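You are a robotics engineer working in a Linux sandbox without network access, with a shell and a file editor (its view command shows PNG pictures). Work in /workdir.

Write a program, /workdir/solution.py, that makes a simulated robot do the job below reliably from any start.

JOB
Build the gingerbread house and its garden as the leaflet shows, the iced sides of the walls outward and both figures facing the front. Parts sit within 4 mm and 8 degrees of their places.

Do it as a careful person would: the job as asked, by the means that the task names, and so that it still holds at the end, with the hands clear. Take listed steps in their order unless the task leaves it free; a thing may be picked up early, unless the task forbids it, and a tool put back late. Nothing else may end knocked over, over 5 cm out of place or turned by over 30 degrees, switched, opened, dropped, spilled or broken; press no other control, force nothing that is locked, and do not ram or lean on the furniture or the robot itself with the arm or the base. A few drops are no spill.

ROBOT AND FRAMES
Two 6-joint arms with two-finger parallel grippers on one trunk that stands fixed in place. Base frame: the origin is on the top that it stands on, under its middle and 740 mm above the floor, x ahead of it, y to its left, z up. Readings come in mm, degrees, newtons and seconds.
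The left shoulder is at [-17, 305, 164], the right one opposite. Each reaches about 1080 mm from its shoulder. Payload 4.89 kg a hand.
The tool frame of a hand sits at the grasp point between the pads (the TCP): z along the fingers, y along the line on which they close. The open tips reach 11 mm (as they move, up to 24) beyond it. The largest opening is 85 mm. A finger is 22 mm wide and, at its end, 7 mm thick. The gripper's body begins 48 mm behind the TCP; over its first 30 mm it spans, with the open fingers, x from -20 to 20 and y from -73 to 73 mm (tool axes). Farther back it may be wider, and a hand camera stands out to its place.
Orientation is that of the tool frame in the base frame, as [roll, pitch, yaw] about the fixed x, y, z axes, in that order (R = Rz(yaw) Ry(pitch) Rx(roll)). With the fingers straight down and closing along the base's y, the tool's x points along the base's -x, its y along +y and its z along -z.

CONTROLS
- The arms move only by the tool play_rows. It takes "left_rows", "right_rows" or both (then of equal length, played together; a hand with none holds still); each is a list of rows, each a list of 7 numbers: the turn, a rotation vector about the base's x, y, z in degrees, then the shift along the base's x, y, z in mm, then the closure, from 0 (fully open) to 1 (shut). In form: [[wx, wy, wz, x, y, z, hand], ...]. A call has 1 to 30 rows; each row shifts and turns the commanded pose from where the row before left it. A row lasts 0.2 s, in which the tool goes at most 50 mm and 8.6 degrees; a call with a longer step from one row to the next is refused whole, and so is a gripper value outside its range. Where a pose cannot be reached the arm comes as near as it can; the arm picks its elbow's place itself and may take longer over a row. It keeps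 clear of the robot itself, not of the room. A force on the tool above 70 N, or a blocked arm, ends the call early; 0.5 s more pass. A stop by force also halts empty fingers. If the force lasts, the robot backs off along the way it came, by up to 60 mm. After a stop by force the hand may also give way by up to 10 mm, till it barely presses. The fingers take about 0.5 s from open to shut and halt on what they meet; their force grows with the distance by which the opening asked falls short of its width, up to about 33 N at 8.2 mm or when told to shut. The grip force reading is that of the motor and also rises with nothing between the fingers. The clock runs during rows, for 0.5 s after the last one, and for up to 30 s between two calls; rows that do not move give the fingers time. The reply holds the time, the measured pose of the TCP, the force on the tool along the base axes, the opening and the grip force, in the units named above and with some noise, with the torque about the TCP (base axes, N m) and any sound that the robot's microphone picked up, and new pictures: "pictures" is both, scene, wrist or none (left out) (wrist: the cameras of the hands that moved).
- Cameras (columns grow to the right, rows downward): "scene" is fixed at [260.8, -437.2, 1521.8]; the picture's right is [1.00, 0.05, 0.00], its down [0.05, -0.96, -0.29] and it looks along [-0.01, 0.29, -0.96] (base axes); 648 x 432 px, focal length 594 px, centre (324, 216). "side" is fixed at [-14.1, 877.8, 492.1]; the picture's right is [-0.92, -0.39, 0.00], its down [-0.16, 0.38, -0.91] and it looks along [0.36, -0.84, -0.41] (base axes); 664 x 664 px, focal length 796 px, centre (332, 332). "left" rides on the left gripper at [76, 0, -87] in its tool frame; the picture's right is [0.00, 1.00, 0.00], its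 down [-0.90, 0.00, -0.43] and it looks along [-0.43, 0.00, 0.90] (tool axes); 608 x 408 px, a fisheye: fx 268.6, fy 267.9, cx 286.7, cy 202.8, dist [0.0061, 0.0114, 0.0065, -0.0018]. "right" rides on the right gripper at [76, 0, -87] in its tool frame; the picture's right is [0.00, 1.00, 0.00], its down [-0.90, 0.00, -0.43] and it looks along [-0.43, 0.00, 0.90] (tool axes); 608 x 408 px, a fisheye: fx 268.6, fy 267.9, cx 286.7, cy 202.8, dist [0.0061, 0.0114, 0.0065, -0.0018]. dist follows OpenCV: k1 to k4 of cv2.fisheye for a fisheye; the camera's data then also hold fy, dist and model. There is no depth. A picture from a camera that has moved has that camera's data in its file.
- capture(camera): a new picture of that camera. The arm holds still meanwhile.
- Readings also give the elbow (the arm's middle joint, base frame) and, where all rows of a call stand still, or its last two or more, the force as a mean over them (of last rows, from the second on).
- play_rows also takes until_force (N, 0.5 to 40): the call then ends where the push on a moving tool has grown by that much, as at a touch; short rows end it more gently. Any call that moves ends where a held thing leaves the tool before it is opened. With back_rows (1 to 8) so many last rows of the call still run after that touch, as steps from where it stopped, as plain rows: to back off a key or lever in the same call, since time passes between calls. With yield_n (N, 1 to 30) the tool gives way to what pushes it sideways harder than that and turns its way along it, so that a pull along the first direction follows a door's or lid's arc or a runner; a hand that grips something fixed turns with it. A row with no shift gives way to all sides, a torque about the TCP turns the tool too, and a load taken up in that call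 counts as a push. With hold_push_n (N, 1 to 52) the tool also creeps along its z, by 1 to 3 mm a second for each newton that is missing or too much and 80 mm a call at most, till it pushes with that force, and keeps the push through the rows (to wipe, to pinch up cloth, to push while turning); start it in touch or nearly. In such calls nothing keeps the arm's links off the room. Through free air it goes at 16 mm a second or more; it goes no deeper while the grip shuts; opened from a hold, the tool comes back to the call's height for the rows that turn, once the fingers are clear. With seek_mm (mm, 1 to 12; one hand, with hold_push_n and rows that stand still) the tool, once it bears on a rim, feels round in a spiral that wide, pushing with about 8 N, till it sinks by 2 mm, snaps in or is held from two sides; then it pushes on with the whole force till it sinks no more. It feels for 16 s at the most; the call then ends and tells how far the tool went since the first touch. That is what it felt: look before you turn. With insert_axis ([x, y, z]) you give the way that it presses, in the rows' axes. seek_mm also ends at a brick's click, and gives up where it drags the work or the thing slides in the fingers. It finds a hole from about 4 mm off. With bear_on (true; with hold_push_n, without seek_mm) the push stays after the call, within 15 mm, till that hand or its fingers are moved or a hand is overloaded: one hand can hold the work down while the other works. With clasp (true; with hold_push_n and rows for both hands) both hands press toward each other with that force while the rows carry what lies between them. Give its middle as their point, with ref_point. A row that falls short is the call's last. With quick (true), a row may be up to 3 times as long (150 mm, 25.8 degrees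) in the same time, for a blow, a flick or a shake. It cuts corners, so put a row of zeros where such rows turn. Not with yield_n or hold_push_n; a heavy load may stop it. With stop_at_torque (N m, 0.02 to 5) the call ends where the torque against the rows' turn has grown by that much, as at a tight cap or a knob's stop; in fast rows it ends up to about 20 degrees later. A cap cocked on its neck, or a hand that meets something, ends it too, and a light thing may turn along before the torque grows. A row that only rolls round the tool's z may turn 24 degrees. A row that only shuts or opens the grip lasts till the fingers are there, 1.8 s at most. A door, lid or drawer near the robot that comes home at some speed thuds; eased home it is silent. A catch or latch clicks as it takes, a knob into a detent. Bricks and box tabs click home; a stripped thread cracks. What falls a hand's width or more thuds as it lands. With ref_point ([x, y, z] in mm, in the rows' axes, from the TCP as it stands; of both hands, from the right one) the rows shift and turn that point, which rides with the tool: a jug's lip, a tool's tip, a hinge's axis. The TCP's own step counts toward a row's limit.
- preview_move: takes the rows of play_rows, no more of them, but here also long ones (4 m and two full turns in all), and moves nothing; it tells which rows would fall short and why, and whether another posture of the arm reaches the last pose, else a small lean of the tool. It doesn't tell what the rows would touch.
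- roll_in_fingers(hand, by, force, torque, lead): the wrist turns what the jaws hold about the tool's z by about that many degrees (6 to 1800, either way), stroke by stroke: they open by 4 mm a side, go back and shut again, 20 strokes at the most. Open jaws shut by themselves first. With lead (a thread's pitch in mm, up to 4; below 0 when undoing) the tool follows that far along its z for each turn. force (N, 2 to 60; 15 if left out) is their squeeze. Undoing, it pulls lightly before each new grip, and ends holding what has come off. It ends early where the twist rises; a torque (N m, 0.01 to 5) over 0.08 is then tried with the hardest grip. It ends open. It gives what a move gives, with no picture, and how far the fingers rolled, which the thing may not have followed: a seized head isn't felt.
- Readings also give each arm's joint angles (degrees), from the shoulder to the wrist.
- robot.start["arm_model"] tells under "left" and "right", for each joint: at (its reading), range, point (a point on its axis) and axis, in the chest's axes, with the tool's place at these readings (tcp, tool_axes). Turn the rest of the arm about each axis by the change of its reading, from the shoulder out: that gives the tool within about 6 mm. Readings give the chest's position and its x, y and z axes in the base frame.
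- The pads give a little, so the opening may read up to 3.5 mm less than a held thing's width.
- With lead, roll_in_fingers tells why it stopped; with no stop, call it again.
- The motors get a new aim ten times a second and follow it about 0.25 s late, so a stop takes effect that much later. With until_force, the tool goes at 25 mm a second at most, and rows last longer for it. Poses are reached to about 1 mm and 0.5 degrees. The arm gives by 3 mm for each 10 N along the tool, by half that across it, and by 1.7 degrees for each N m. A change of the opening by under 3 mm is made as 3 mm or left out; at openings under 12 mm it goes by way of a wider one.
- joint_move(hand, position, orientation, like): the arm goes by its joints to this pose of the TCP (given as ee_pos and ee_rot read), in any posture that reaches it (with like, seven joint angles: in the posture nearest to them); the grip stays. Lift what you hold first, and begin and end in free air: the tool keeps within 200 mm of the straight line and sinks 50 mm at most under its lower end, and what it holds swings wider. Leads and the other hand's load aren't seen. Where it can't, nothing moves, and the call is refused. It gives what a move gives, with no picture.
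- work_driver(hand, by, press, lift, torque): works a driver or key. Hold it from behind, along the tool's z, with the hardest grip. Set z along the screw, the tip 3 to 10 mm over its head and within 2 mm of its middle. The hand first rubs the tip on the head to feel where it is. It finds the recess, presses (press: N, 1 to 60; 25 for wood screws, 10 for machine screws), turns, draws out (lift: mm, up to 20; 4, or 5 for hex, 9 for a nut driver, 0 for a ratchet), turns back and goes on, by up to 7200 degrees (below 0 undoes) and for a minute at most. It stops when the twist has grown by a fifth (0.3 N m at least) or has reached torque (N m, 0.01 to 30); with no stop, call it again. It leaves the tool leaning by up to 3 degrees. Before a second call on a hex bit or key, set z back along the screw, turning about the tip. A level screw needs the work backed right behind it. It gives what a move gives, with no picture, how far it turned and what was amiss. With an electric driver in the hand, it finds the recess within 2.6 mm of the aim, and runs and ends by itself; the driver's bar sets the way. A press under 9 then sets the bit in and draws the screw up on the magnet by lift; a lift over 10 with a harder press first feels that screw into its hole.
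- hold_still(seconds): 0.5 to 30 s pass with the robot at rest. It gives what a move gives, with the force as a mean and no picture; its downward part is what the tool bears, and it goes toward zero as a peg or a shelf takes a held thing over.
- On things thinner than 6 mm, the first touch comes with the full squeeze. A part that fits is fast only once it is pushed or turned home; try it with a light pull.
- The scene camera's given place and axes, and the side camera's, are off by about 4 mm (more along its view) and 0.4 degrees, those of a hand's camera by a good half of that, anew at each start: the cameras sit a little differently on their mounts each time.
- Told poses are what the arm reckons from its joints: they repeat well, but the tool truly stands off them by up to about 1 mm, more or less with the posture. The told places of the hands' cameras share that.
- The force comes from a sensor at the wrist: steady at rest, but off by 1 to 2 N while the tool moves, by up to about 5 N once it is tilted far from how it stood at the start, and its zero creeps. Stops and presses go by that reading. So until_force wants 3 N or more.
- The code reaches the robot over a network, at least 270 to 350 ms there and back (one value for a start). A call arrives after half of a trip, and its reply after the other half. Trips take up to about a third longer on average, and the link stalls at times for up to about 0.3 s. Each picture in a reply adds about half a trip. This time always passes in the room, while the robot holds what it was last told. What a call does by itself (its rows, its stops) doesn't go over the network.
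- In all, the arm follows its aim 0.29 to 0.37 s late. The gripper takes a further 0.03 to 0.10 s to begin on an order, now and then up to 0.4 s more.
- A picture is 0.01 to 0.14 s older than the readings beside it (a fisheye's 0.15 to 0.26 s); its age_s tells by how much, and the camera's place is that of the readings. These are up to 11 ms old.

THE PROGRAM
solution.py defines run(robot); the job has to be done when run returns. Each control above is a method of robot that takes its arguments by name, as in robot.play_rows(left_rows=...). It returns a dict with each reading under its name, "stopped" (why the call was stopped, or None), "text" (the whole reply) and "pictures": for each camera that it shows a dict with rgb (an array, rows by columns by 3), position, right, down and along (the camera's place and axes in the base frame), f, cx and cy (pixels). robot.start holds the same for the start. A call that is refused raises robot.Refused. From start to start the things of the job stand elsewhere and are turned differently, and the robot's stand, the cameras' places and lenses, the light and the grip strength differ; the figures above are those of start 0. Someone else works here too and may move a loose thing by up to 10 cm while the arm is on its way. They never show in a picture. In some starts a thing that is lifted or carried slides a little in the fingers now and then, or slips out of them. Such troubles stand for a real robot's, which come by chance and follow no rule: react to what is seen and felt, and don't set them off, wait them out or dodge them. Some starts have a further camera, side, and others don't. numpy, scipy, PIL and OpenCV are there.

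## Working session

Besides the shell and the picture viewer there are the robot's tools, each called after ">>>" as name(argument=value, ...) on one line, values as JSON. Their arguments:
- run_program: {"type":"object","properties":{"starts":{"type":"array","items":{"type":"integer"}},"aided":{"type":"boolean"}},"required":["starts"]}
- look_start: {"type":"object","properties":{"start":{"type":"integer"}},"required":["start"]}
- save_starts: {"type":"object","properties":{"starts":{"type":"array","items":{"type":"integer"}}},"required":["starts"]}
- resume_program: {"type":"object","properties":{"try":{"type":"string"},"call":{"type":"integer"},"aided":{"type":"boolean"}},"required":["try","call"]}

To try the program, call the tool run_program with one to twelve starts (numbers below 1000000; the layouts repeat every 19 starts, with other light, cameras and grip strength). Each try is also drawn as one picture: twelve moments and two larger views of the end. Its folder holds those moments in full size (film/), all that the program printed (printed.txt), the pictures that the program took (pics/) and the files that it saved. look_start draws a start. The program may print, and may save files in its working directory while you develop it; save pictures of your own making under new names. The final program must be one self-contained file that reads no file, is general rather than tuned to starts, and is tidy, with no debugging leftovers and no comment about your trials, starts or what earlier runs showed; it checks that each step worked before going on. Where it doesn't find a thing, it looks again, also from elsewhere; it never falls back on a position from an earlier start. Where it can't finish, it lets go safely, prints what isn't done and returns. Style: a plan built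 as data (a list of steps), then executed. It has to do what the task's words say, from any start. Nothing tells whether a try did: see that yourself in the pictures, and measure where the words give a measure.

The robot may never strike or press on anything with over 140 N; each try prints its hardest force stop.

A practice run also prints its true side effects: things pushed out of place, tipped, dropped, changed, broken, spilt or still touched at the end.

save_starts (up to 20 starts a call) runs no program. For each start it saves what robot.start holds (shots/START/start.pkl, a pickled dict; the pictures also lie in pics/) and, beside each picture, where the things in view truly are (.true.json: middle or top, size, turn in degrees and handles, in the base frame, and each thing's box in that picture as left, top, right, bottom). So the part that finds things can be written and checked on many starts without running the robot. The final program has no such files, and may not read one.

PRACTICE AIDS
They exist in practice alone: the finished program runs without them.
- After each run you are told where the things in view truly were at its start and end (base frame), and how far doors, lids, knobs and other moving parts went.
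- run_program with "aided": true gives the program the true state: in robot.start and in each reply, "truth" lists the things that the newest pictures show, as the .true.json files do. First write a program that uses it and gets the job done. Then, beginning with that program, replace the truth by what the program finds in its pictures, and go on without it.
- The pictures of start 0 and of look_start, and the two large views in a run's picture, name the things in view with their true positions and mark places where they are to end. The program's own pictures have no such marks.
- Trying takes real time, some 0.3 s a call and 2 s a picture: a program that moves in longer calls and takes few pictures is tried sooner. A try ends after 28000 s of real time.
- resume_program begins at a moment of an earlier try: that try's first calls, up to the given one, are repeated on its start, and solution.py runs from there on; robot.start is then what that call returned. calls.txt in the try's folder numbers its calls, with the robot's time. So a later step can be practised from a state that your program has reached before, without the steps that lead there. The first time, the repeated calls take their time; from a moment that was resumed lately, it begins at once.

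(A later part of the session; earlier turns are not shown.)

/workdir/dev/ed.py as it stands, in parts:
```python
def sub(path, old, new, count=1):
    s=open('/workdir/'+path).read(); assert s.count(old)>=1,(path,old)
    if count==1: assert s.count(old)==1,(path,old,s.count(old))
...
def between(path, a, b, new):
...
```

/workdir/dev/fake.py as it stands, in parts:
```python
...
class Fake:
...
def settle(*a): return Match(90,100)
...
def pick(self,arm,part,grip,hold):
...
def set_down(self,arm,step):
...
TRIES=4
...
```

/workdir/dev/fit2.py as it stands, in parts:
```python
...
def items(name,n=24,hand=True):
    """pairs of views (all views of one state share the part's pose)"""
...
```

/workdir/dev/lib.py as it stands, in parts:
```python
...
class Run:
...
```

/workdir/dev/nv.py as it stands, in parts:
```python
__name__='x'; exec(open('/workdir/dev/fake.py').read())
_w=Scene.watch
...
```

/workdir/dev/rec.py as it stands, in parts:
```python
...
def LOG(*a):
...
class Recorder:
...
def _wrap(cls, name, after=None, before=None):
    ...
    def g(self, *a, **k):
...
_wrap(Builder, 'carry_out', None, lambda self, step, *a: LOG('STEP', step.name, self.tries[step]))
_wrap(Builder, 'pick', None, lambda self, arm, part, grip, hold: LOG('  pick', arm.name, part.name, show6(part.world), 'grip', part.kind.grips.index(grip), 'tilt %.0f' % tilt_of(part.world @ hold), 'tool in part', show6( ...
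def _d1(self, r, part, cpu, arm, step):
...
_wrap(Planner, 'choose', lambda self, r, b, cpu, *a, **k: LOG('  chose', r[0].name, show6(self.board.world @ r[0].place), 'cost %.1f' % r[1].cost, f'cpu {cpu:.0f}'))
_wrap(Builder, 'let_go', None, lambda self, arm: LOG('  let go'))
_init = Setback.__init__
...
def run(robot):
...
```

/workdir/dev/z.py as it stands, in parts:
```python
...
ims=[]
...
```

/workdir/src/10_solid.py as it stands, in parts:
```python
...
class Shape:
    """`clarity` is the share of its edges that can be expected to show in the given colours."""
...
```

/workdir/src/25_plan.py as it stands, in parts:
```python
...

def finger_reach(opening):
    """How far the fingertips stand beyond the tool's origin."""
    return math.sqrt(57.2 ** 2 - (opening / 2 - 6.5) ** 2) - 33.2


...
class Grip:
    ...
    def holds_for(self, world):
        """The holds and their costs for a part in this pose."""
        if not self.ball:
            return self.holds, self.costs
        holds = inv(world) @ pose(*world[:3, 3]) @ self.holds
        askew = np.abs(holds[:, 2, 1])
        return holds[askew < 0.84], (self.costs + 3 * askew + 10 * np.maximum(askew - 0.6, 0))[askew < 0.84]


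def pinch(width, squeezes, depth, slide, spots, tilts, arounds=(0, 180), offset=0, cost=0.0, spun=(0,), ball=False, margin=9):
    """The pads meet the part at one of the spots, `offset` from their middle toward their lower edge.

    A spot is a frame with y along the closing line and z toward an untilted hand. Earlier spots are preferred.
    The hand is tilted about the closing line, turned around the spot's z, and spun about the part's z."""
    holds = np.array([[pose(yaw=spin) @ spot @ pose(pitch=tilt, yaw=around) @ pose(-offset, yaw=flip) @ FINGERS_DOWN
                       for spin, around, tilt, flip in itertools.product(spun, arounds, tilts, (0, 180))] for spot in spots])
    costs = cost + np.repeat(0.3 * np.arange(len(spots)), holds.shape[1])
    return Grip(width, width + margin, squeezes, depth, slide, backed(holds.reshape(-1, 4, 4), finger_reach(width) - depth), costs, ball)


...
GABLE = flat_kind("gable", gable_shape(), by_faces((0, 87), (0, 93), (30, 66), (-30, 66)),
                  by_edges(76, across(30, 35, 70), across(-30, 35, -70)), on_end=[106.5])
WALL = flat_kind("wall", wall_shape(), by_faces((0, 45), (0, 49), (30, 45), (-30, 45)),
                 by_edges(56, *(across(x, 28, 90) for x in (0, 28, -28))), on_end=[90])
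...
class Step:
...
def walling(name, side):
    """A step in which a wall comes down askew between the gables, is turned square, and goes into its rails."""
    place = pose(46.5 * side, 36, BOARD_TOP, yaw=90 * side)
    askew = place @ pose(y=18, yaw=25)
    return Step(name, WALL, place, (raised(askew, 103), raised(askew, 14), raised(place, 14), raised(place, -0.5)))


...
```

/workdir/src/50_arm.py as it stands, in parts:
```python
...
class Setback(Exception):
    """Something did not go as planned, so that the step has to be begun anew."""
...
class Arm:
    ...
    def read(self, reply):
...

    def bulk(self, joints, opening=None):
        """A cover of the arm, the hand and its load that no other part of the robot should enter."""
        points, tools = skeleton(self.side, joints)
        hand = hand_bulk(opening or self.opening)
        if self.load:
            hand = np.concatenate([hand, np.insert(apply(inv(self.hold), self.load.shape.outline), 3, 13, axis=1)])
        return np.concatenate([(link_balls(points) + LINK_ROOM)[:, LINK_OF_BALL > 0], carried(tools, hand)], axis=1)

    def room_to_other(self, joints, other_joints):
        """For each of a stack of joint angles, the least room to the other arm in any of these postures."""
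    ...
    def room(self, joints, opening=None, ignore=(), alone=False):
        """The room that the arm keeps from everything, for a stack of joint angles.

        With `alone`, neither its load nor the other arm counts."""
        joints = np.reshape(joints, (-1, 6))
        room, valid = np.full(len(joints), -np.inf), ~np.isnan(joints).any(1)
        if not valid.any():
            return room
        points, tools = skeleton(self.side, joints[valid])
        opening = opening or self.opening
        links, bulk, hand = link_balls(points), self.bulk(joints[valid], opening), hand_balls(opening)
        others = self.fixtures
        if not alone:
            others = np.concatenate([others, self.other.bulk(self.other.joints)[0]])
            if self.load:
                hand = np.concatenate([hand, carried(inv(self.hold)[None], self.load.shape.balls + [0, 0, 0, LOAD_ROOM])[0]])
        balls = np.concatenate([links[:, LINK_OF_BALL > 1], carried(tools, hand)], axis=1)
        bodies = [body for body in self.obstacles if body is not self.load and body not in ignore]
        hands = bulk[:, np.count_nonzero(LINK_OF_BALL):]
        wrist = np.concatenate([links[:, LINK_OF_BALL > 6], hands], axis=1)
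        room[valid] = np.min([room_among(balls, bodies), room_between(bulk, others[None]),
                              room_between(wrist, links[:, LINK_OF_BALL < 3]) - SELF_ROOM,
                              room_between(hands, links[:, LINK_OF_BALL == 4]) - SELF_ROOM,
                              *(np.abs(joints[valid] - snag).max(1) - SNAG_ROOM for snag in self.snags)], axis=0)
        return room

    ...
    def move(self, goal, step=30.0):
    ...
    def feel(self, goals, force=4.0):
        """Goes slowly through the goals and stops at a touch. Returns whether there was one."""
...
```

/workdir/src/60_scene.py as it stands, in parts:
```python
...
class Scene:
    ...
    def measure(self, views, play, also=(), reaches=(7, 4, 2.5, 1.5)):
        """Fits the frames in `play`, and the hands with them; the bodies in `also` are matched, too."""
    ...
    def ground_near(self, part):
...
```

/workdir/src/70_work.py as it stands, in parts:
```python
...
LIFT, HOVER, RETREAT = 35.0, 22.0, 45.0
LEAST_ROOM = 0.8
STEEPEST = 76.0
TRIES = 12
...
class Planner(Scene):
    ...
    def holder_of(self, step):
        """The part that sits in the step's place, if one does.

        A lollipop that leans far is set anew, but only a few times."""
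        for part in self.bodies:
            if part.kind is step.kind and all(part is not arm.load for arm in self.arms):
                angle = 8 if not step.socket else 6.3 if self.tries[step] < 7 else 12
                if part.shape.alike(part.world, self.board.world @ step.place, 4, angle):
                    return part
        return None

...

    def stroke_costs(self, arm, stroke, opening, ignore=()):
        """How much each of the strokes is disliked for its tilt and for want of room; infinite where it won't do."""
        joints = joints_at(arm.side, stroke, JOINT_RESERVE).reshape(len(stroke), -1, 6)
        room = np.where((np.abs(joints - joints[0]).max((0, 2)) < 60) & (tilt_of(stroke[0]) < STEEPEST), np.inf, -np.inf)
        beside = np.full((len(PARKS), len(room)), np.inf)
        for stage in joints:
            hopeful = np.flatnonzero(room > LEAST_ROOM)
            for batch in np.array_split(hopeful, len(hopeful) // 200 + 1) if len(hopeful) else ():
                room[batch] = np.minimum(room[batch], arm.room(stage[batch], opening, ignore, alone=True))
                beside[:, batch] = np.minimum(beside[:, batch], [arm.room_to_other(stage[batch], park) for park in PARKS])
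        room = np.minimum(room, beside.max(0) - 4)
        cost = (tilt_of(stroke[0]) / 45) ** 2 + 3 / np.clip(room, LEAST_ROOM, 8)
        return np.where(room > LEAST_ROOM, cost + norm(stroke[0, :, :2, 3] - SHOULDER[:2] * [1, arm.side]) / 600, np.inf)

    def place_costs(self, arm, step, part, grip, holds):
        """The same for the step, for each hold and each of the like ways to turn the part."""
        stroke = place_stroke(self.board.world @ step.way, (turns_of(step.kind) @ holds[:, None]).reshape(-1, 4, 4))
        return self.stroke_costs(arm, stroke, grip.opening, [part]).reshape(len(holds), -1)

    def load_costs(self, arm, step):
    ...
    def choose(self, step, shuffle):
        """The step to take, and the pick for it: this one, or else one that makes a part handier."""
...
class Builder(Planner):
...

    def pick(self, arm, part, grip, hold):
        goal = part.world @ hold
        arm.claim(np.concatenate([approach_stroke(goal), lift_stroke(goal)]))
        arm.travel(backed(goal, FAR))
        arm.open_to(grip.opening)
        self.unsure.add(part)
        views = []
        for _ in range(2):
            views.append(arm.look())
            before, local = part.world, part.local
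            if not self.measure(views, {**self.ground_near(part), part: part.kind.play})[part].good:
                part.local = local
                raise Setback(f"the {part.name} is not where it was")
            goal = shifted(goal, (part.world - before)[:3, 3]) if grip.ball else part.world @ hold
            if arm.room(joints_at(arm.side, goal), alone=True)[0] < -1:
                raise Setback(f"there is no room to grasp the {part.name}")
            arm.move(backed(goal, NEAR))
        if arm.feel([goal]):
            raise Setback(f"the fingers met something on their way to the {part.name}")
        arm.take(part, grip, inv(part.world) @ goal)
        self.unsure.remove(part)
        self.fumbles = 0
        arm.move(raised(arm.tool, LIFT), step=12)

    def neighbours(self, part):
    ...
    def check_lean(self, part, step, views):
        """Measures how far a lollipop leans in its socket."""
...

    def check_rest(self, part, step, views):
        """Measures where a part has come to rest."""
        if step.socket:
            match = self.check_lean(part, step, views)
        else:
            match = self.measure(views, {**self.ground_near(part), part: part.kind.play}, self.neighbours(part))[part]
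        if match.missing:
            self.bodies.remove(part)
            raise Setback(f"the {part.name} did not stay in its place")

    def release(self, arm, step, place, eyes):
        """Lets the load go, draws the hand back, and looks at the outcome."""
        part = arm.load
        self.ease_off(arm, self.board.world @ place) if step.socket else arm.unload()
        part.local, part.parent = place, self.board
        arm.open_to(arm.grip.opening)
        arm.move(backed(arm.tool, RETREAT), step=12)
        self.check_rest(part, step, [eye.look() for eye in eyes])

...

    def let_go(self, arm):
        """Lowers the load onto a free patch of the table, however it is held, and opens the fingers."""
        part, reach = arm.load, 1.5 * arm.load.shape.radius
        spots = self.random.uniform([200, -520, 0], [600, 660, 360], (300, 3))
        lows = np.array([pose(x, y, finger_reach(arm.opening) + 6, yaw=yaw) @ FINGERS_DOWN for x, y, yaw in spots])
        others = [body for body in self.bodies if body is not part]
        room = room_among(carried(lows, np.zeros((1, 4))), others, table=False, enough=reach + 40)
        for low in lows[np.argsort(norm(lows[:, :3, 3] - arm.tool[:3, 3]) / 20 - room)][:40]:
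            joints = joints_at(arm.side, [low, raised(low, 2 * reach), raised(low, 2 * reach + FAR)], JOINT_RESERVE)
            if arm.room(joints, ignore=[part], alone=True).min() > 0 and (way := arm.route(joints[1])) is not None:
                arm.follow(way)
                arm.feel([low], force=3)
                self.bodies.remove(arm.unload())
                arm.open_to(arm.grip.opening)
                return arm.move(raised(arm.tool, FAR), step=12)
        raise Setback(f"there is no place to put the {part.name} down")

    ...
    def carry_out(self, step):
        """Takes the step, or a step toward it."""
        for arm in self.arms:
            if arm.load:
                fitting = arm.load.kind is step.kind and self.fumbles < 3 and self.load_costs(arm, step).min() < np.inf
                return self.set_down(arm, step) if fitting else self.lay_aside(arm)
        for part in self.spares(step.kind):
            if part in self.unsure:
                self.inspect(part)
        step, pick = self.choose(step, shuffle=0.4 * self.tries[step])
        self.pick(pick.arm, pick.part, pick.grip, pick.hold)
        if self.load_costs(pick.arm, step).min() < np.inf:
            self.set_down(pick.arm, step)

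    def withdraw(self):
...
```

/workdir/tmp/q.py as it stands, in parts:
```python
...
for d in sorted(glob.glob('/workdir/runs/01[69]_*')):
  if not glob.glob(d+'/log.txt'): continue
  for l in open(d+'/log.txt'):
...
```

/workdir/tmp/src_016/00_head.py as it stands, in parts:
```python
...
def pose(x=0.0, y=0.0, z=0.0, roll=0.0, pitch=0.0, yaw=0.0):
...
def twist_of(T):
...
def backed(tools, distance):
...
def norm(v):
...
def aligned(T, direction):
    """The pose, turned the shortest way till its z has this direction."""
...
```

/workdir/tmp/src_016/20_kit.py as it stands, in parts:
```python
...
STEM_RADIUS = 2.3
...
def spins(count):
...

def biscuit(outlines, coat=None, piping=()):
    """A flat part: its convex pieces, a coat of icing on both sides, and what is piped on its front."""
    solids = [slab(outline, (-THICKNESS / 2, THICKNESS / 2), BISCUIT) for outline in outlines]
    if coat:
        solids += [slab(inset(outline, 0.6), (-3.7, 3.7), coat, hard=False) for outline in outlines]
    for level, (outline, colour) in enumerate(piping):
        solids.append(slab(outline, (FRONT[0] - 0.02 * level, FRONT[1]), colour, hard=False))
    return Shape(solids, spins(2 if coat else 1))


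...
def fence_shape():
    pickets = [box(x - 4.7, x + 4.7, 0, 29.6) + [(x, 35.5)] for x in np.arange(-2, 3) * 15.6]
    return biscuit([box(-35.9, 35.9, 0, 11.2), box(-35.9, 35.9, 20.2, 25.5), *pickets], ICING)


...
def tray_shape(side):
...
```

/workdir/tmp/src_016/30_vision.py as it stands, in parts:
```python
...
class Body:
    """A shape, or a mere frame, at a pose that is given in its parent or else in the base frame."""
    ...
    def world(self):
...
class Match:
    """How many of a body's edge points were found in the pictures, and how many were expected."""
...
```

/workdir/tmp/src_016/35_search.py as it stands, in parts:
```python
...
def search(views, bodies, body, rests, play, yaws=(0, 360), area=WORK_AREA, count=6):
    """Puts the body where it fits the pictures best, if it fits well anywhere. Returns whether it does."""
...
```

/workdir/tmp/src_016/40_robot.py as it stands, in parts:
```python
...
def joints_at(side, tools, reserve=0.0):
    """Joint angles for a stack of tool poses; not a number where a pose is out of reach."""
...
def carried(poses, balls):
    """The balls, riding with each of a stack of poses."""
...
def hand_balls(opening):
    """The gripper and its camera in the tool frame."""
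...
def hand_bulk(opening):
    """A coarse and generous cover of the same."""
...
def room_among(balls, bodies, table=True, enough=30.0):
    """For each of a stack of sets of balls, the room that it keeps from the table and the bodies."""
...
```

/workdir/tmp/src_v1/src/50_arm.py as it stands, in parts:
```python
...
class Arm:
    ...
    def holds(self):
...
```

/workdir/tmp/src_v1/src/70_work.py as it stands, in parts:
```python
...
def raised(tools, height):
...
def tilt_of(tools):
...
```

```bash
cd /workdir; cat dev/fake.py; cat src/00_head.py | sed -n 1,90p
```

```text
# planning-only test: true world = stored survey, vision stubbed
exec(open('/workdir/dev/lib.py').read())
def heading(T): return np.degrees(np.arctan2(T[1,0],T[0,0]))
class Fake:
    class Refused(Exception): pass
    def __init__(s,n):
        s.start=pickle.load(open(f'/workdir/shots/{n}/start.pkl','rb')); s.r=dict(s.start); s.T={h:pose(*s.r[h+'_ee_pos'],*s.r[h+'_ee_rot']) for h in('left','right')}; s.rows=0; s.B=None; s.carry=0; s.high=0
    def play_rows(s,**kw):
        for h,sd in (('left',1),('right',-1)):
            for row in kw.get(h+'_rows',[]):
                assert norm(row[:3])<8.6 and norm(row[3:6])<50,row
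                s.T[h][:3,:3]=Rotation.from_rotvec(row[:3],degrees=True).as_matrix()@s.T[h][:3,:3]; s.T[h][:3,3]+=row[3:6]; s.rows+=1
                s.r[h+'_grip_width']=float(np.interp(row[6],[0,.5,.7,.9,1],[85.2,42.4,25.1,8.9,0])); s.r[h+'_grasp_force']=5.0
                if s.B and s.B.arms[sd<0].load: s.carry+=norm(row[3:6]); s.high=max(s.high,s.T[h][2,3])
            s.r[h+'_ee_pos']=s.T[h][:3,3].copy(); s.r[h+'_ee_rot']=Rotation.from_matrix(s.T[h][:3,:3]).as_euler('xyz',degrees=True); s.r[h+'_joint angles']=np.insert(joints_at(sd,s.T[h])[0],2,0)
        s.rows+=4
        return {**s.r,'stopped':None}
    def capture(s,camera): return s.start
def fit(views,bodies,shown,play,*a,**k): return {b:Match(90,100) for b in shown}
def settle(*a): return Match(90,100)
def candidates(*a): return []
def find_stem(v,T): return T,5
Evidence=lambda *a:None
View.depth_of=lambda s,b:None
def fake_survey(self,views):
    if self.board in self.bodies: return []
    S=pickle.load(open(f'/workdir/tmp/surv{N}.pkl','rb')); g=lambda n:[T for m,T in S if m==n]
    self.board.local,=g('board'); self.leaflet.local,=g('leaflet'); self.trays[1].local,self.trays[-1].local=g('tray')
    for p,T in zip(self.parts[-5:],g('roof')+g('stick')+g('lolli')):
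        p.local=T
        if p.kind is ROOF: p.local=pose(*T[:2,3],8,yaw=heading(T))
        if p.kind is STICK: p.local=pose(*T[:2,3],13.7,yaw=heading(T))
        if p.kind.grips[0].ball and T[2,2]<0.7:
            on=any((np.abs(apply(inv(t.world),T[:3,3])[:2])<[116,111]).all() for t in self.trays.values()); p.local=T.copy(); p.local[2,3]=18.5 if on else 10.5
    self.bodies+=[self.board,self.leaflet,*self.trays.values(),*self.parts]; self.unsure|=set(self.parts[-5:]); return []
Scene.survey=fake_survey
_pick=Builder.pick; _set=Builder.set_down; _watch=Scene.watch
def pick(self,arm,part,grip,hold):
    F.B=self; F.carry=F.high=0; g=part.kind.grips.index(grip); OUT.append(f'{part.name[:4]}{"/"+str(g) if g else ""}:{arm.name[0].upper()}{tilt_of(part.world@hold):.0f}'); _pick(self,arm,part,grip,hold)
def set_down(self,arm,step):
    _set(self,arm,step); OUT[-1]+=f'>{tilt_of(arm.tool):.0f}'+('*' if step not in PLAN else '')+(f'[{F.carry:.0f},{F.high:.0f}]' if VERB or F.carry>900 or F.high>330 else '')
def watch(self,arm,points,*a,**k):
    v=_watch(self,arm,points,*a,**k)
    if not v: OUT.append('(NOVIEW)')
    elif VERB: d=v[0].camera[:3,3]-points.mean(0); OUT.append(f'(d{norm(d):.0f} e{np.degrees(np.arcsin(d[2]/norm(d))):.0f})')
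    return v
Builder.pick=pick; Builder.set_down=set_down; Scene.watch=watch
TRIES=4
if __name__=='__main__':
  VERB='-v' in sys.argv
  for N in [int(a) for a in sys.argv[1:] if a!='-v']:
    F=Fake(N); OUT=[]; t=time.time()
    run(F)
    print(N,f'sim {F.rows*.2:.0f}s cpu {time.time()-t:.0f}',*OUT,flush=True)
import collections
import contextlib
import functools
import itertools
import math
from dataclasses import dataclass

import cv2
import numpy as np
from scipy.spatial import ConvexHull
from scipy.spatial.transform import Rotation

# ----------------------------------------------------------------------------
# Poses (4 x 4 matrices, mm and degrees)
# ----------------------------------------------------------------------------


def pose(x=0.0, y=0.0, z=0.0, roll=0.0, pitch=0.0, yaw=0.0):
    T = np.eye(4)
    T[:3, :3] = Rotation.from_euler("xyz", [roll, pitch, yaw], degrees=True).as_matrix()
    T[:3, 3] = x, y, z
    return T


def twisted(twist):
    """The pose of a shift and a rotation vector."""
    T = np.eye(4)
    T[:3, :3] = Rotation.from_rotvec(twist[3:], degrees=True).as_matrix()
    T[:3, 3] = twist[:3]
    return T


def twist_of(T):
    return np.r_[T[:3, 3], Rotation.from_matrix(T[:3, :3]).as_rotvec(degrees=True)]


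def inv(T):
    out = np.eye(4)
    out[:3, :3] = T[:3, :3].T
    out[:3, 3] = -T[:3, :3].T @ T[:3, 3]
    return out


def apply(T, points):
    return np.asarray(points, float) @ T[:3, :3].T + T[:3, 3]


def shifted(T, shift):
    out = T.copy()
    out[:3, 3] += shift
    return out


def raised(poses, height):
    return pose(z=height) @ poses


def backed(tools, distance):
    return tools @ pose(z=-distance)


def norm(v):
    return np.linalg.norm(v, axis=-1)


def unit(v):
    v = np.asarray(v, float)
    return v / np.maximum(norm(v), 1e-9)[..., None]


def gap(A, B):
    """Distance and angle between two poses."""
    twist = twist_of(inv(A) @ B)
    return norm(twist[:3]), norm(twist[3:])


def aligned(T, direction):
    """The pose, turned the shortest way till its z has this direction."""
    x, y, z = unit(direction) @ T[:3, :3]
    return T @ twisted(np.r_[0, 0, 0, unit([-y, x, 0]) * math.degrees(math.acos(min(z, 1)))])


def tilt_of(tools):
    return np.degrees(np.arccos(np.clip(-tools[..., 2, 2], -1, 1)))


UP = np.array([0.0, 0.0, 1.0])
FINGERS_DOWN = pose(pitch=180)
```

```bash
cd /workdir; grep -n -i "clarity" src/*.py; sed -n '/^class Match/,/^def find_stem/p' src/30_vision.py; sed -n '/def alike/,/^$/p' src/10_solid.py
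```

```text
src/10_solid.py:34:    """`clarity` is the share of its edges that can be expected to show in the given colours."""
src/10_solid.py:36:    def __init__(self, solids, symmetries=np.eye(4)[None], clarity=1.0):
src/10_solid.py:37:        self.solids, self.symmetries, self.clarity = solids, symmetries, clarity
src/10_solid.py:72:        return Shape(solids, self.symmetries, 0.8 * self.clarity)
src/20_kit.py:110:    return Shape([lathe([(STICK_RADIUS, -59.7), (STICK_RADIUS, 59.7)], ICING, pose(pitch=90))], spins(2), clarity=0.65)
src/30_vision.py:198:        return found.sum(), worth.sum() * self.body.shape.clarity
class Match:
    """How many of a body's edge points were found in the pictures, and how many were expected."""
    found: float
    expected: float

    @property
    def share(self):
        return self.found / (self.expected + 3)

    @property
    def score(self):
        return self.found - 0.3 * self.expected

    @property
    def good(self):
        return self.share > 0.5

    @property
    def missing(self):
        return self.expected > 15 and self.share < 0.4

    @property
    def absent(self):
        return self.found < 0.4 * self.expected - 7


def fit(views, bodies, shown, play, reaches=(7, 4, 2.5, 1.5), spacing=4.0):
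    """Moves the frames in `play` till the edges of the `shown` bodies lie on those of the pictures.

    `play` gives for each frame how far it may be off in each of its own six directions. Returns a match
    for each shown body."""
    start = {link: link.local for link in play}
    column = {link: slice(6 * i, 6 * i + 6) for i, link in enumerate(play)}
    spread = np.maximum(np.concatenate([[], *play.values()]), 1e-4)
    groups = []
    for stage, reach in enumerate(reaches):
        if stage in (0, len(reaches) - 2):
            groups = [Edges(view, body, bodies, spacing) for view in views for body in shown]
        for edges in groups:
            edges.match(reach)
        slopes = [np.zeros((len(edges.points), len(spread))) for edges in groups]
        for edges, J in zip(groups, slopes):
            for link, slope in edges.slopes():
                if link in play:
                    J[:, column[link]] += slope
        for scale in (0.6 * reach, 0.35 * reach, 0.25 * reach) if play else ():
            away = np.concatenate([twist_of(inv(start[link]) @ link.local) for link in play])
            normal, pull = np.diag(spread ** -2.0), -away / spread ** 2
            for edges, J in zip(groups, slopes):
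                misses = edges.misses()
                weights = edges.weights / (1 + (misses / scale) ** 2) ** 2
                normal += J.T @ (J * weights[:, None])
                pull -= J.T @ (weights * misses)
            change = np.linalg.solve(normal, pull)
            for link in play:
                link.local = link.local @ twisted(change[column[link]])
    return {body: Match(*np.sum([edges.agreement() for edges in groups if edges.body is body], axis=0)) for body in shown}


def settle(views, bodies, body, frame, starts, play):
    """Fits the body by the frame that carries it, from each of several starts, and keeps the best outcome.

    A start is a pose of the frame and how much it is disliked. Returns the match."""
    def tried(start, cost):
        frame.local = start
        match = fit(views, bodies, [body], {frame: play}, (9, 5, 2.5, 1.5))[body]
        return match.score - cost, frame.local, match

    _, frame.local, match = max(itertools.starmap(tried, starts), key=lambda outcome: outcome[0])
    return match


HUES = np.array([[1 / 3, 1 / 3, 1 / 3], [1.5, -1.5, 0.0], [0.0, 1.5, -1.5]]).T


def stem_scores(view, ball, directions):
    """How plainly the picture shows a grey stem from the ball in each direction, be it lighter or darker than its ground."""
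    eye = view.camera[:3, 3]
    points = ball + np.arange(BALL_RADIUS + 2.5, BALL_HEIGHT - 2, 2.5)[:, None] * directions[:, None]
    pixels, rays = view.project(points), unit(points - eye)
    sideways = view.project(points + unit(np.cross(directions[:, None], rays))) - pixels
    blur = 1.3 * norm(ball - eye) / view.focal[0]

    def hues(offset):
        return np.log(view.colours(pixels + offset * sideways) + 15) @ HUES

    step = np.min([norm(hues(edge + blur) - hues(edge - blur)) for edge in (-STEM_RADIUS, STEM_RADIUS)], axis=0)
    grey_and_even = 1 / (1 + 9 * norm(hues(0)[..., 1:]) ** 2) / (1 + 6 * norm(np.gradient(hues(0), axis=1)))
    seen = view.shows(pixels) & (look_up(view.robot_depth, pixels) > norm(points - eye))
    seen &= norm(np.cross(ball - eye, rays)) > BALL_RADIUS + 2
    return ((grey_and_even * step / (step + 0.2) - 0.12) * seen).sum(1)


def find_stem(views, lollipop):
    def alike(self, A, B, distance, angle):
        """Whether the shape lies much the same in both poses."""
        traces = np.einsum("sij,ij->s", (A @ self.symmetries)[:, :3, :3], B[:3, :3])
        return (norm(apply(A, self.middle) - apply(B, self.middle)) < distance
                and traces.max() > 1 + 2 * math.cos(math.radians(angle)))
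```

```bash
cd /workdir; cp -r src tmp/src_019; cat > tmp/e.py <<'E'
exec(open('/workdir/dev/ed.py').read())
K,P,A,W='src/20_kit.py','src/25_plan.py','src/50_arm.py','src/70_work.py'
sub(K,'def biscuit(outlines, coat=None, piping=()):','def biscuit(outlines, coat=None, piping=(), clarity=1.0):')
sub(K,'return Shape(solids, spins(2 if coat else 1))','return Shape(solids, spins(2 if coat else 1), clarity)')
sub(K,'*pickets], ICING)','*pickets], ICING, clarity=0.7)')
between(P,'''        holds = inv(world) @ pose(*world[:3, 3]) @ self.holds
''','def pinch(','''        holds = inv(world) @ pose(*world[:3, 3]) @ self.holds
        x, y, z = ((np.outer(range(10, 40, 2), -UP) - holds[:, None, :3, 3]) @ holds[:, :3, :3]).T
        beside_pads = np.maximum([abs(x) - PAD_WIDTH / 2, self.width / 2 - 1 - abs(y), z - finger_reach(self.width)], 0)
        stem_room = norm(beside_pads.T).min(1) - STEM_RADIUS
        costs = self.costs + 3 * abs(holds[:, 2, 1]) + 2 * np.maximum(3 - stem_room, 0)
        return holds[stem_room > 1], costs[stem_room > 1]


''')
sub(P,'"""The holds and their costs for a part in this pose."""','"""The holds and their costs for a part in this pose. The pads must not press on a lollipop\'s brittle stem."""')
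sub(P,'''

def finger_reach(''','''
PAD_WIDTH = 22.0


def finger_reach(''')
sub(P,'''    """A step in which a wall comes down askew between the gables, is turned square, and goes into its rails."""''',
'''    """A step in which a wall comes down askew between the gables, is turned square, and goes into its rails.

    It is turned high up, where a slight push doesn't tip a gable over."""''')
sub(P,'''    return Step(name, WALL, place, (raised(askew, 103), raised(askew, 14), raised(place, 14), raised(place, -0.5)))''',
'''    return Step(name, WALL, place, (raised(askew, 103), raised(askew, 42), *(raised(place, z) for z in (42, 15, -0.5))))''')
sub(A,'''    def bulk(self, joints, opening=None):''','''    def bulk(self, joints, opening=None, loaded=True):''')
sub(A,'''        hand = hand_bulk(opening or self.opening)
        if self.load:''','''        hand = hand_bulk(opening or self.opening)
        if self.load and loaded:''')
sub(A,'self.bulk(joints[valid], opening), hand_balls','self.bulk(joints[valid], opening, not alone), hand_balls')
between(W,'    def stroke_costs(','    def place_costs(','''    def stroke_costs(self, arm, stroke, opening, ignore=()):
        """How much each of the strokes is disliked for its tilt and for want of room; infinite where it won't do.

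        Once the part is in hand, it may use up some of the reserves that were planned for it."""
        reserve, least = (JOINT_RESERVE / 2, 0) if arm.load else (JOINT_RESERVE, LEAST_ROOM)
        joints = joints_at(arm.side, stroke, reserve).reshape(len(stroke), -1, 6)
        smooth = (np.abs(joints - joints[0]).max((0, 2)) < 60) & (tilt_of(stroke[0]) < STEEPEST - 2 * least)
        room, beside = np.where(smooth, np.inf, -np.inf), np.full((len(PARKS), len(smooth)), np.inf)
        for stage in joints:
            hopeful = np.flatnonzero(room > least)
            for batch in np.array_split(hopeful, len(hopeful) // 200 + 1) if len(hopeful) else ():
                room[batch] = np.minimum(room[batch], arm.room(stage[batch], opening, ignore, alone=True))
                beside[:, batch] = np.minimum(beside[:, batch], [arm.room_to_other(stage[batch], park) for park in PARKS])
        room = np.minimum(room, beside.max(0) - 4)
        cost = (tilt_of(stroke[0]) / 45) ** 2 + 3 / np.clip(room, LEAST_ROOM, 8)
        return np.where(room > least, cost + norm(stroke[0, :, :2, 3] - SHOULDER[:2] * [1, arm.side]) / 600, np.inf)

''')
sub(W,'STEEPEST = 76.0','STEEPEST = 78.0')
sub(W,'step.place, 4, angle)','step.place, 3.5, angle)')
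sub(W,'''        self.fumbles = 0
        arm.move(raised(arm.tool, LIFT), step=12)
''','''        self.fumbles = 0
''')
between(W,'    def check_rest(','    def release(','''    def check_stance(self, part, views):
        """Measures a built part anew if it proves to lean in its rails."""
        before = part.local
        starts = [(before, 0), *((before @ pose(roll=roll), 20) for roll in (-5, 5))]
        match = settle(views, self.bodies, part, part, starts, (0.5, 0.5, 0.3, 2, 0.3, 0.5))
        if not match.good or gap(before, part.local)[1] < 3:
            part.local = before

    def check_rest(self, part, step, views):
        """Measures where a part has come to rest, and whether its neighbours still stand as they did."""
        if step.socket:
            matches = {part: self.check_lean(part, step, views)}
        else:
            matches = self.measure(views, {**self.ground_near(part), part: part.kind.play}, self.neighbours(part))
        for other, match in matches.items():
            if other is not part and other.kind is GABLE and match.expected > 60 and not match.good:
                self.check_stance(other, views)
        if matches[part].missing:
            self.bodies.remove(part)
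            raise Setback(f"the {part.name} did not stay in its place")

''')
sub(W,'''        step, pick = self.choose(step, shuffle=0.4 * self.tries[step])
        self.pick(pick.arm, pick.part, pick.grip, pick.hold)
        if self.load_costs(pick.arm, step).min() < np.inf:
            self.set_down(pick.arm, step)
''','''        step, (arm, part, grip, hold, _) = self.choose(step, shuffle=0.4 * self.tries[step])
        self.grasp(arm, part, grip, hold)
        distance, angle = gap(part.world, self.board.world @ step.place)
        if step.kind is GABLE and distance < 2.5 and angle < 10:
            return self.set_upright(arm, step)
        arm.move(raised(arm.tool, LIFT), step=12)
        if self.load_costs(arm, step).min() < np.inf:
            self.set_down(arm, step)
''')
sub(W,'def pick(self, arm, part, grip, hold):','def grasp(self, arm, part, grip, hold):')
sub(W,'''    def let_go(self, arm):''','''    def set_upright(self, arm, step):
        """Straightens a part that leans in its rails without taking it out."""
        arm.feel([self.board.world @ step.place @ arm.hold])
        self.release(arm, step, step.place, [arm])

    def let_go(self, arm):''')
sub('dev/rec.py',"_wrap(Builder, 'pick',","_wrap(Builder, 'grasp',")
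sub('dev/rec.py',"_wrap(Builder, 'let_go'","_wrap(Builder, 'check_stance', lambda self, r, b, cpu, part, views: LOG('  STANCE', twist_of(inv(b) @ part.local).round(1)), lambda self, part, views: part.local)\n_wrap(Builder, 'set_upright', lambda self, r, part, cpu, arm, step: LOG('  UPRIGHT', twist_of(inv(step.place) @ part.local).round(1)), lambda self, arm, step: arm.load)\n_wrap(Builder, 'let_go'")
sub('dev/fake.py','Builder.pick','Builder.grasp',0)
E
python3 tmp/e.py; cat > dev/fake2.py <<'E'
# planning-only test from a state of a run: fake2.py RUN:regex-of-log-line ...
import sys,re
_args=sys.argv[1:]; _n=__name__; __name__='x'
exec(open('/workdir/dev/fake.py').read())
VERB=False; TRIES=6
def state_survey(self,views):
    if self.board in self.bodies: return []
    S=ST['bodies']; g=lambda n:[T for m,T,p in S if m==n]
    self.board.local,=g('board'); self.leaflet.local,=g('leaflet'); self.trays[-1].local,self.trays[1].local=g('tray')
    left=list(self.parts)
    for n,T,par in S:
        p=next((p for p in left if p.name==n),None)
        if p: left.remove(p); p.parent=None; p.local=T
        if p and par=='board': p.put(T,self.board)
    self.bodies+=[self.board,self.leaflet,*self.trays.values(),*[p for p in self.parts if p not in left]]; return []
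Scene.survey=state_survey
Scene.calibrate=lambda s,v:None
Builder.check_lean=lambda *a:Match(90,100)
for a in _args:
    run_,rx=a.split(':'); R=Run(run_); c=next(int(l[1:].split()[0]) for l in open(R.dir+'/log.txt') if re.search(rx,l)); ST=[s for s in R.states if s['call']<=c][-1]
    F=Fake(0); OUT=[]; t=time.time(); run(F); print(a,f'cpu {time.time()-t:.0f}',*OUT,flush=True)
E
export OMP_NUM_THREADS=1; (python3 dev/fake2.py "019_start46:inspected purple" "019_start45:inspected orange" "019_start45:inspected purple" "019_start42:placed left pointed" > tmp/o1 2>&1 & python3 dev/fake2.py "019_start48:inspected purple" "019_start49:inspected purple" "016_start26:inspected orange" "016_start26:inspected purple" > tmp/o2 2>&1; wait); cat tmp/o1 tmp/o2 | cut -c1-300
```

```text
The house and its garden are built.
019_start46:inspected purple cpu 11 fenc:R0>0* purp/2:R49>47[876,356] fenc:R0>0 fenc/2:L24>24
The house and its garden are built.
019_start45:inspected orange cpu 57 fenc/2:L24>24* oran/2:L48>55 purp/2:L15 (NOVIEW) (NOVIEW)>24* purp/1:R30>50 fenc:L0>0 fenc:R0>0
purple lollipop: there is no way to bring the purple lollipop to its place
purple lollipop: there is no way to bring the purple lollipop to its place
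purple lollipop: there is no way to bring the purple lollipop to its place
purple lollipop: there is no way to bring the purple lollipop to its place
purple lollipop: there is no way to bring the purple lollipop to its place
Not done: purple lollipop, left fence, right fence
019_start45:inspected purple cpu 8 fenc:R0>0*
The house and its garden are built.
019_start42:placed left pointed cpu 45 poin:L0>0 ging:L12>12 snow:R12>12 oran/1:R50 (NOVIEW) (NOVIEW)>43 purp/1:R40 (NOVIEW) (NOVIEW)>38 fenc:R0>0 fenc/2:L36>36* fenc:L12>12
The house and its garden are built.
019_start48:inspected purple cpu 6 purp/2:R49>52 fenc:R0>0 fenc/2:L24>24
The house and its garden are built.
019_start49:inspected purple cpu 9 purp/2:L26>67 fenc:L0>0 fenc/2:R0>0
The house and its garden are built.
016_start26:inspected orange cpu 42 gabl:L0>0 gabl:R0>0 wall:L0>0 wall:R0>0 roof:R1>40 roof:R1>40 cand:R1>0 fork:L0>0 fork:R0>0 poin:L0>0 poin:R0>0 ging:L12>12 snow:R12>12 fenc/2:L24>24* oran/2:L48>53 purp/2:R49>55 fenc:L0>0 fenc:R0>0
purple lollipop: there is no way to bring the purple lollipop to its place
purple lollipop: there is no way to bring the purple lollipop to its place
purple lollipop: there is no way to bring the purple lollipop to its place
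purple lollipop: there is no way to bring the purple lollipop to its place
purple lollipop: there is no way to bring the purple lollipop to its place
Not done: purple lollipop, left fence, right fence
016_start26:inspected purple cpu 58 gabl:L0>0 gabl:R0>0 wall:L0>0 wall:R0>0 roof:R1>40 roof:R1>40 cand:R1>0 fork:L0>0 fork:R0>0 poin:L0>0 poin:R0>0 ging:L12>12 snow:R12>12 oran:L0>7 fenc:R0>0*
```

```bash
cd /workdir; grep -n -E "inspected (purple|orange)" runs/019_start45/log.txt | cut -c1-200; cat > tmp/q.py <<'E'
exec(open('/workdir/dev/lib.py').read())
import re
for d in sorted(glob.glob('/workdir/runs/01[69]_*')):
  if not glob.glob(d+'/log.txt'): continue
  R=Run(d.split('/')[-1]); seen=set()
  for l in open(d+'/log.txt'):
    m=re.search(r'^\[(\d+).*pick (\w+) (\w+) lollipop.*grip (\d) tilt (\d+)',l)
    if m and m[3] not in seen:
        seen.add(m[3]); st=[s for s in R.states if s['call']<=int(m[1])][-1]; T=next(T for n,T,p in st['bodies'] if n.startswith(m[3])); tr=[T for n,T,p in st['bodies'] if n=='tray'][m[3]=='orange']
        L=inv(tr)@T; s=1 if m[3]=='orange' else -1
        print(int(d.split('start')[1])%19,d[-11:],m[3][0],'g'+m[4],(L[:3,3]*[s,1,1]).round(0),(-L[:3,2]*[s,1,1]).round(2))
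E
OMP_NUM_THREADS=1 python3 tmp/q.py | sort -n
```

```text
308:[464 p176 t1204]   inspected orange lollipop [204.2 468.7  14.4  84.6  -0.9   6. ] -> [204.4 466.8  18.4  92.6  -0.1   4. ] cpu 3
355:[528 p201 t1364]   inspected purple lollipop [ 287.8 -271.9   20.6   83.3   -0.1  179.3] -> [ 288.7 -271.5   18.7   89.4   -0.1  179.4] cpu 3
0 /016_start0 o g1 [-665.   32.   17.] [ 0.95 -0.3   0.  ]
0 /016_start0 p g1 [-640.    6.   17.] [-0.73 -0.68 -0.02]
0 019_start38 o g1 [-664.   36.   18.] [ 0.73 -0.68  0.07]
0 019_start38 p g1 [-639.    5.   18.] [-0.74 -0.67  0.05]
1 016_start20 o g2 [-660.  -92.   17.] [-0.89 -0.46  0.  ]
1 019_start39 o g1 [-660.  -91.   19.] [-0.89 -0.45  0.  ]
1 019_start39 p g1 [-669.   -8.   17.] [-0.54  0.84  0.07]
2 016_start21 o g0 [-639.   -1.   56.] [ 0.01  0.05 -1.  ]
2 016_start21 p g1 [-694.  -89.   10.] [-0.55  0.81 -0.21]
2 019_start40 o g0 [-639.   -2.   56.] [ 0.03  0.06 -1.  ]
2 019_start40 p g1 [-693.  -89.   11.] [-0.55  0.81 -0.22]
3 019_start41 o g1 [-622.  -35.   19.] [-0.27 -0.96 -0.08]
3 019_start41 p g1 [-674.  -68.   18.] [-0.09 -0.99  0.06]
4 016_start23 o g2 [-664.   -5.   18.] [-0.93  0.36  0.  ]
4 016_start23 p g1 [-733.   10.   10.] [ 0.94 -0.29 -0.19]
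5 019_start43 o g1 [-694.   26.   10.] [ 0.99  0.14 -0.01]
5 019_start43 p g1 [-657.  -32.   18.] [-0.91  0.41  0.06]
6 /016_start6 o g0 [-642.   -8.   54.] [ 0.01  0.06 -1.  ]
6 /016_start6 p g1 [-724.   19.    9.] [ 0.98  0.04 -0.2 ]
6 019_start44 o g0 [-642.   -9.   56.] [ 0.03  0.08 -1.  ]
6 019_start44 p g1 [-724.   20.   10.] [ 0.98  0.03 -0.2 ]
7 016_start26 o g2 [-656. -101.   19.] [-1.   -0.05 -0.01]
7 016_start26 p g2 [-656.   30.   17.] [-1.    0.04 -0.01]
7 019_start45 o g2 [-655. -101.   18.] [-1.   -0.05  0.05]
7 019_start45 p g2 [-655.   30.   18.] [-1.    0.04 -0.01]
8 019_start46 o g1 [-678.   42.   18.] [0.96 0.27 0.05]
8 019_start46 p g2 [-643.  -32.   18.] [-0.9   0.43 -0.01]
9 019_start47 o g1 [-706.  -18.   11.] [ 1.   -0.04 -0.02]
9 019_start47 p g1 [-654. -105.   18.] [-0.23 -0.97  0.06]
10 019_start48 o g1 [-653. -134.   10.] [-0.73  0.69  0.02]
10 019_start48 p g2 [-637.   -2.   18.] [-0.97 -0.25  0.06]
11 016_start30 o g0 [-647.    5.   55.] [ 0.03  0.04 -1.  ]
11 016_start30 p g1 [-654. -104.   17.] [ 0.52 -0.85 -0.  ]
11 019_start49 o g0 [-648.    5.   56.] [ 0.05  0.02 -1.  ]
11 019_start49 p g2 [-653. -102.   18.] [ 0.52 -0.85  0.05]
13 016_start32 o g1 [-650.  -28.   18.] [-0.6   0.8  -0.01]
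13 016_start32 p g1 [-682.   38.    9.] [ 0.77 -0.64 -0.02]
14 016_start33 o g0 [-645.   -8.   56.] [ 0.01  0.06 -1.  ]
14 016_start33 p g0 [-644.   -9.   54.] [-0.03  0.04 -1.  ]
16 016_start35 o g0 [-642.  -21.   55.] [ 0.03  0.04 -1.  ]
16 016_start35 p g1 [-637.  -76.   18.] [-0.32  0.95  0.03]
17 016_start17 o g1 [-661. -159.   11.] [ 0.9   0.39 -0.21]
17 016_start17 p g0 [-644.   14.   54.] [-0.01  0.04 -1.  ]
```

```bash
cd /workdir; sed -i "s/\[m\[3\]=='orange'\]/[m[3]=='purple']/; s/s=1 if m\[3\]=='orange' else -1/s=1 if m[3]=='purple' else -1/" tmp/q.py; OMP_NUM_THREADS=1 python3 tmp/q.py | sort -n | awk '{k=$1 $3; if(!(k in s)){s[k]=1; print}}' | cut -d' ' -f1,3- | tr -s ' ' | paste - - ; OMP_NUM_THREADS=1 python3 dev/z.py 019_start45:purple:525-536 019_start45:orange:461-470 s=70
```

```text
0 o g1 [109. -10. 18.] [-0.97 -0.26 0. ]	0 p g1 [84. 14. 19.] [ 0.7 -0.71 -0.02]
1 o g2 [ 92. -95. 18.] [ 0.87 -0.49 0. ]	1 p g1 [103. -28. 19.] [0.56 0.82 0.07]
2 o g0 [74. -7. 56.] [-0.01 0.05 -1. ]	2 p g1 [ 124. -122. 12.] [ 0.59 0.78 -0.21]
3 o g1 [ 42. -101. 18.] [ 0.16 -0.98 -0.08]	3 p g1 [ 92. -87. 20.] [-0.03 -1. 0.05]
4 o g2 [102. 1. 18.] [0.92 0.4 0.01]	4 p g1 [169. 36. 11.] [-0.92 -0.33 -0.19]
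5 o g1 [123. 26. 11.] [-0.99 0.14 -0.01]	5 p g1 [ 86. -33. 19.] [0.91 0.41 0.06]
6 o g0 [74. -8. 55.] [-0. 0.06 -1. ]	6 p g1 [156. 27. 11.] [-0.98 0.03 -0.2 ]
7 o g2 [ 79. -90. 19.] [ 0.99 -0.12 -0.01]	7 p g2 [ 85. -31. 19.] [ 1. -0.02 -0.01]
8 o g1 [107. 4. 19.] [-0.94 0.33 0.05]	8 p g2 [ 69. -33. 19.] [ 0.92 0.39 -0.01]
9 o g1 [136. -9. 11.] [-1. -0.07 -0.02]	9 p g1 [ 86. -96. 19.] [ 0.26 -0.96 0.06]
10 o g1 [ 93. -121. 10.] [0.7 0.72 0.02]	10 p g2 [71. 17. 19.] [ 0.98 -0.2 0.06]
11 o g0 [74. -7. 56.] [-0.03 0.04 -1. ]	11 p g1 [ 82. -81. 18.] [-0.5 -0.86 -0.01]
13 o g1 [ 86. -36. 18.] [ 0.64 0.77 -0.01]	13 p g1 [121. 13. 11.] [-0.79 -0.61 -0.02]
14 o g0 [73. -7. 56.] [-0.01 0.06 -1. ]	14 p g0 [72. -7. 56.] [ 0.03 0.04 -1. ]
16 o g0 [74. -7. 55.] [-0.03 0.04 -1. ]	16 p g1 [ 67. -108. 19.] [0.35 0.94 0.03]
17 o g1 [ 82. -174. 11.] [-0.88 0.43 -0.21]	17 p g0 [73. -7. 55.] [ 0.01 0.04 -1. ]
```

View /workdir/tmp/a.png

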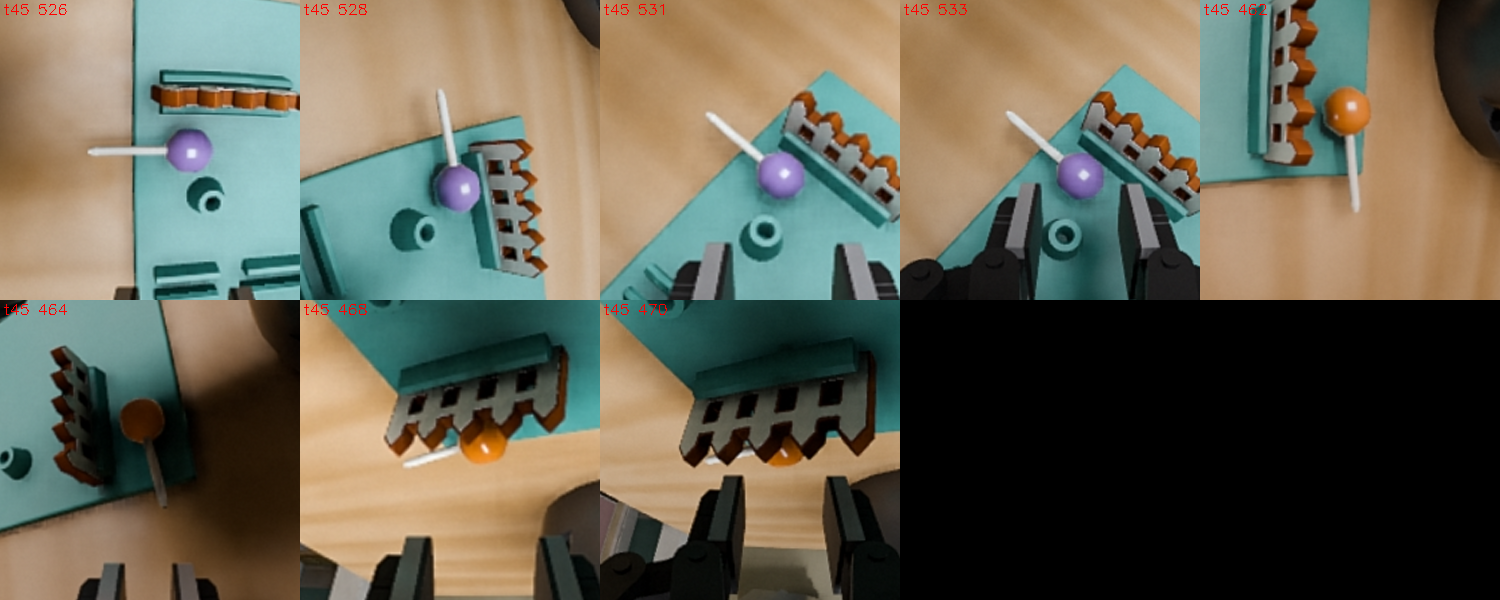

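```bash
cd /workdir; cat > tmp/q.py <<'E'
exec(open('/workdir/dev/lib.py').read())
tray=Body('tray',tray_shape(-1),np.eye(4))
def feas(x,y,yaw,G):
    T=aligned(pose(-x,y,18.5),[np.cos(np.radians(yaw)),-np.sin(np.radians(yaw)),0])
    H,c=G.holds_for(T); W=T@H; 
    r=np.min([room_among(carried(backed(W,d),hand_balls(G.opening)),[tray,Body('l',PURPLE_LOLLIPOP.shape,T)]) for d in (0,6,12)],0)
    return (r>0.8).sum(), round(r.max(),1)
w=21; sl=(0,)*6
for name,G in dict(now=PURPLE_LOLLIPOP.grips[2],
   roll=pinch(w,(),4,sl,[pose(roll=r) for r in (0,9,-9,16,-16)],range(-48,49,12),[0],offset=6.5,spun=range(0,360,10),ball=True,margin=7),
   d3=pinch(w,(),3,sl,[pose(roll=r) for r in (0,10,-10,20,-20)],range(-48,49,12),[0],offset=7.5,spun=range(0,360,10),ball=True,margin=7),
   d3m5=pinch(w,(),3,sl,[pose(roll=r) for r in (0,10,-10,20,-20)],range(-48,49,12),[0],offset=7.5,spun=range(0,360,10),ball=True,margin=5),
   m5=pinch(w,(),4,sl,[pose(roll=r) for r in (0,9,-9)],range(-48,49,12),[0],offset=6.5,spun=range(0,360,10),ball=True,margin=5)).items():
    print(name,[feas(*p,G) for p in [(85,-31,-1),(79,-90,-7),(69,-33,23),(71,17,-11),(74,-31,0),(74,-36,0),(60,-30,180),(85,-36,0),(74,-30,45)]],flush=True)
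E
OMP_NUM_THREADS=1 python3 tmp/q.py | sed 's/np.int64//g; s/np.float64//g'
```

```text
now [((0), (-0.1)), ((266), (3.4)), ((24), (2.3)), ((18), (2.6)), ((2), (0.9)), ((0), (-0.7)), ((2), (0.8)), ((0), (-0.7)), ((98), (3.4))]
roll [((8), (1.0)), ((322), (3.4)), ((48), (2.3)), ((26), (2.6)), ((6), (1.0)), ((8), (1.4)), ((12), (1.3)), ((8), (1.4)), ((120), (3.4))]
d3 [((36), (2.7)), ((366), (3.5)), ((54), (3.4)), ((44), (3.4)), ((18), (2.8)), ((8), (1.1)), ((42), (3.5)), ((10), (1.1)), ((148), (3.5))]
d3m5 [((54), (2.5)), ((398), (2.6)), ((78), (2.5)), ((56), (2.5)), ((24), (2.5)), ((14), (1.4)), ((58), (2.5)), ((22), (1.4)), ((160), (2.5))]
m5 [((0), (0.6)), ((274), (2.6)), ((24), (2.3)), ((20), (2.4)), ((2), (0.8)), ((0), (-1.0)), ((14), (1.6)), ((0), (-0.7)), ((102), (2.5))]
```

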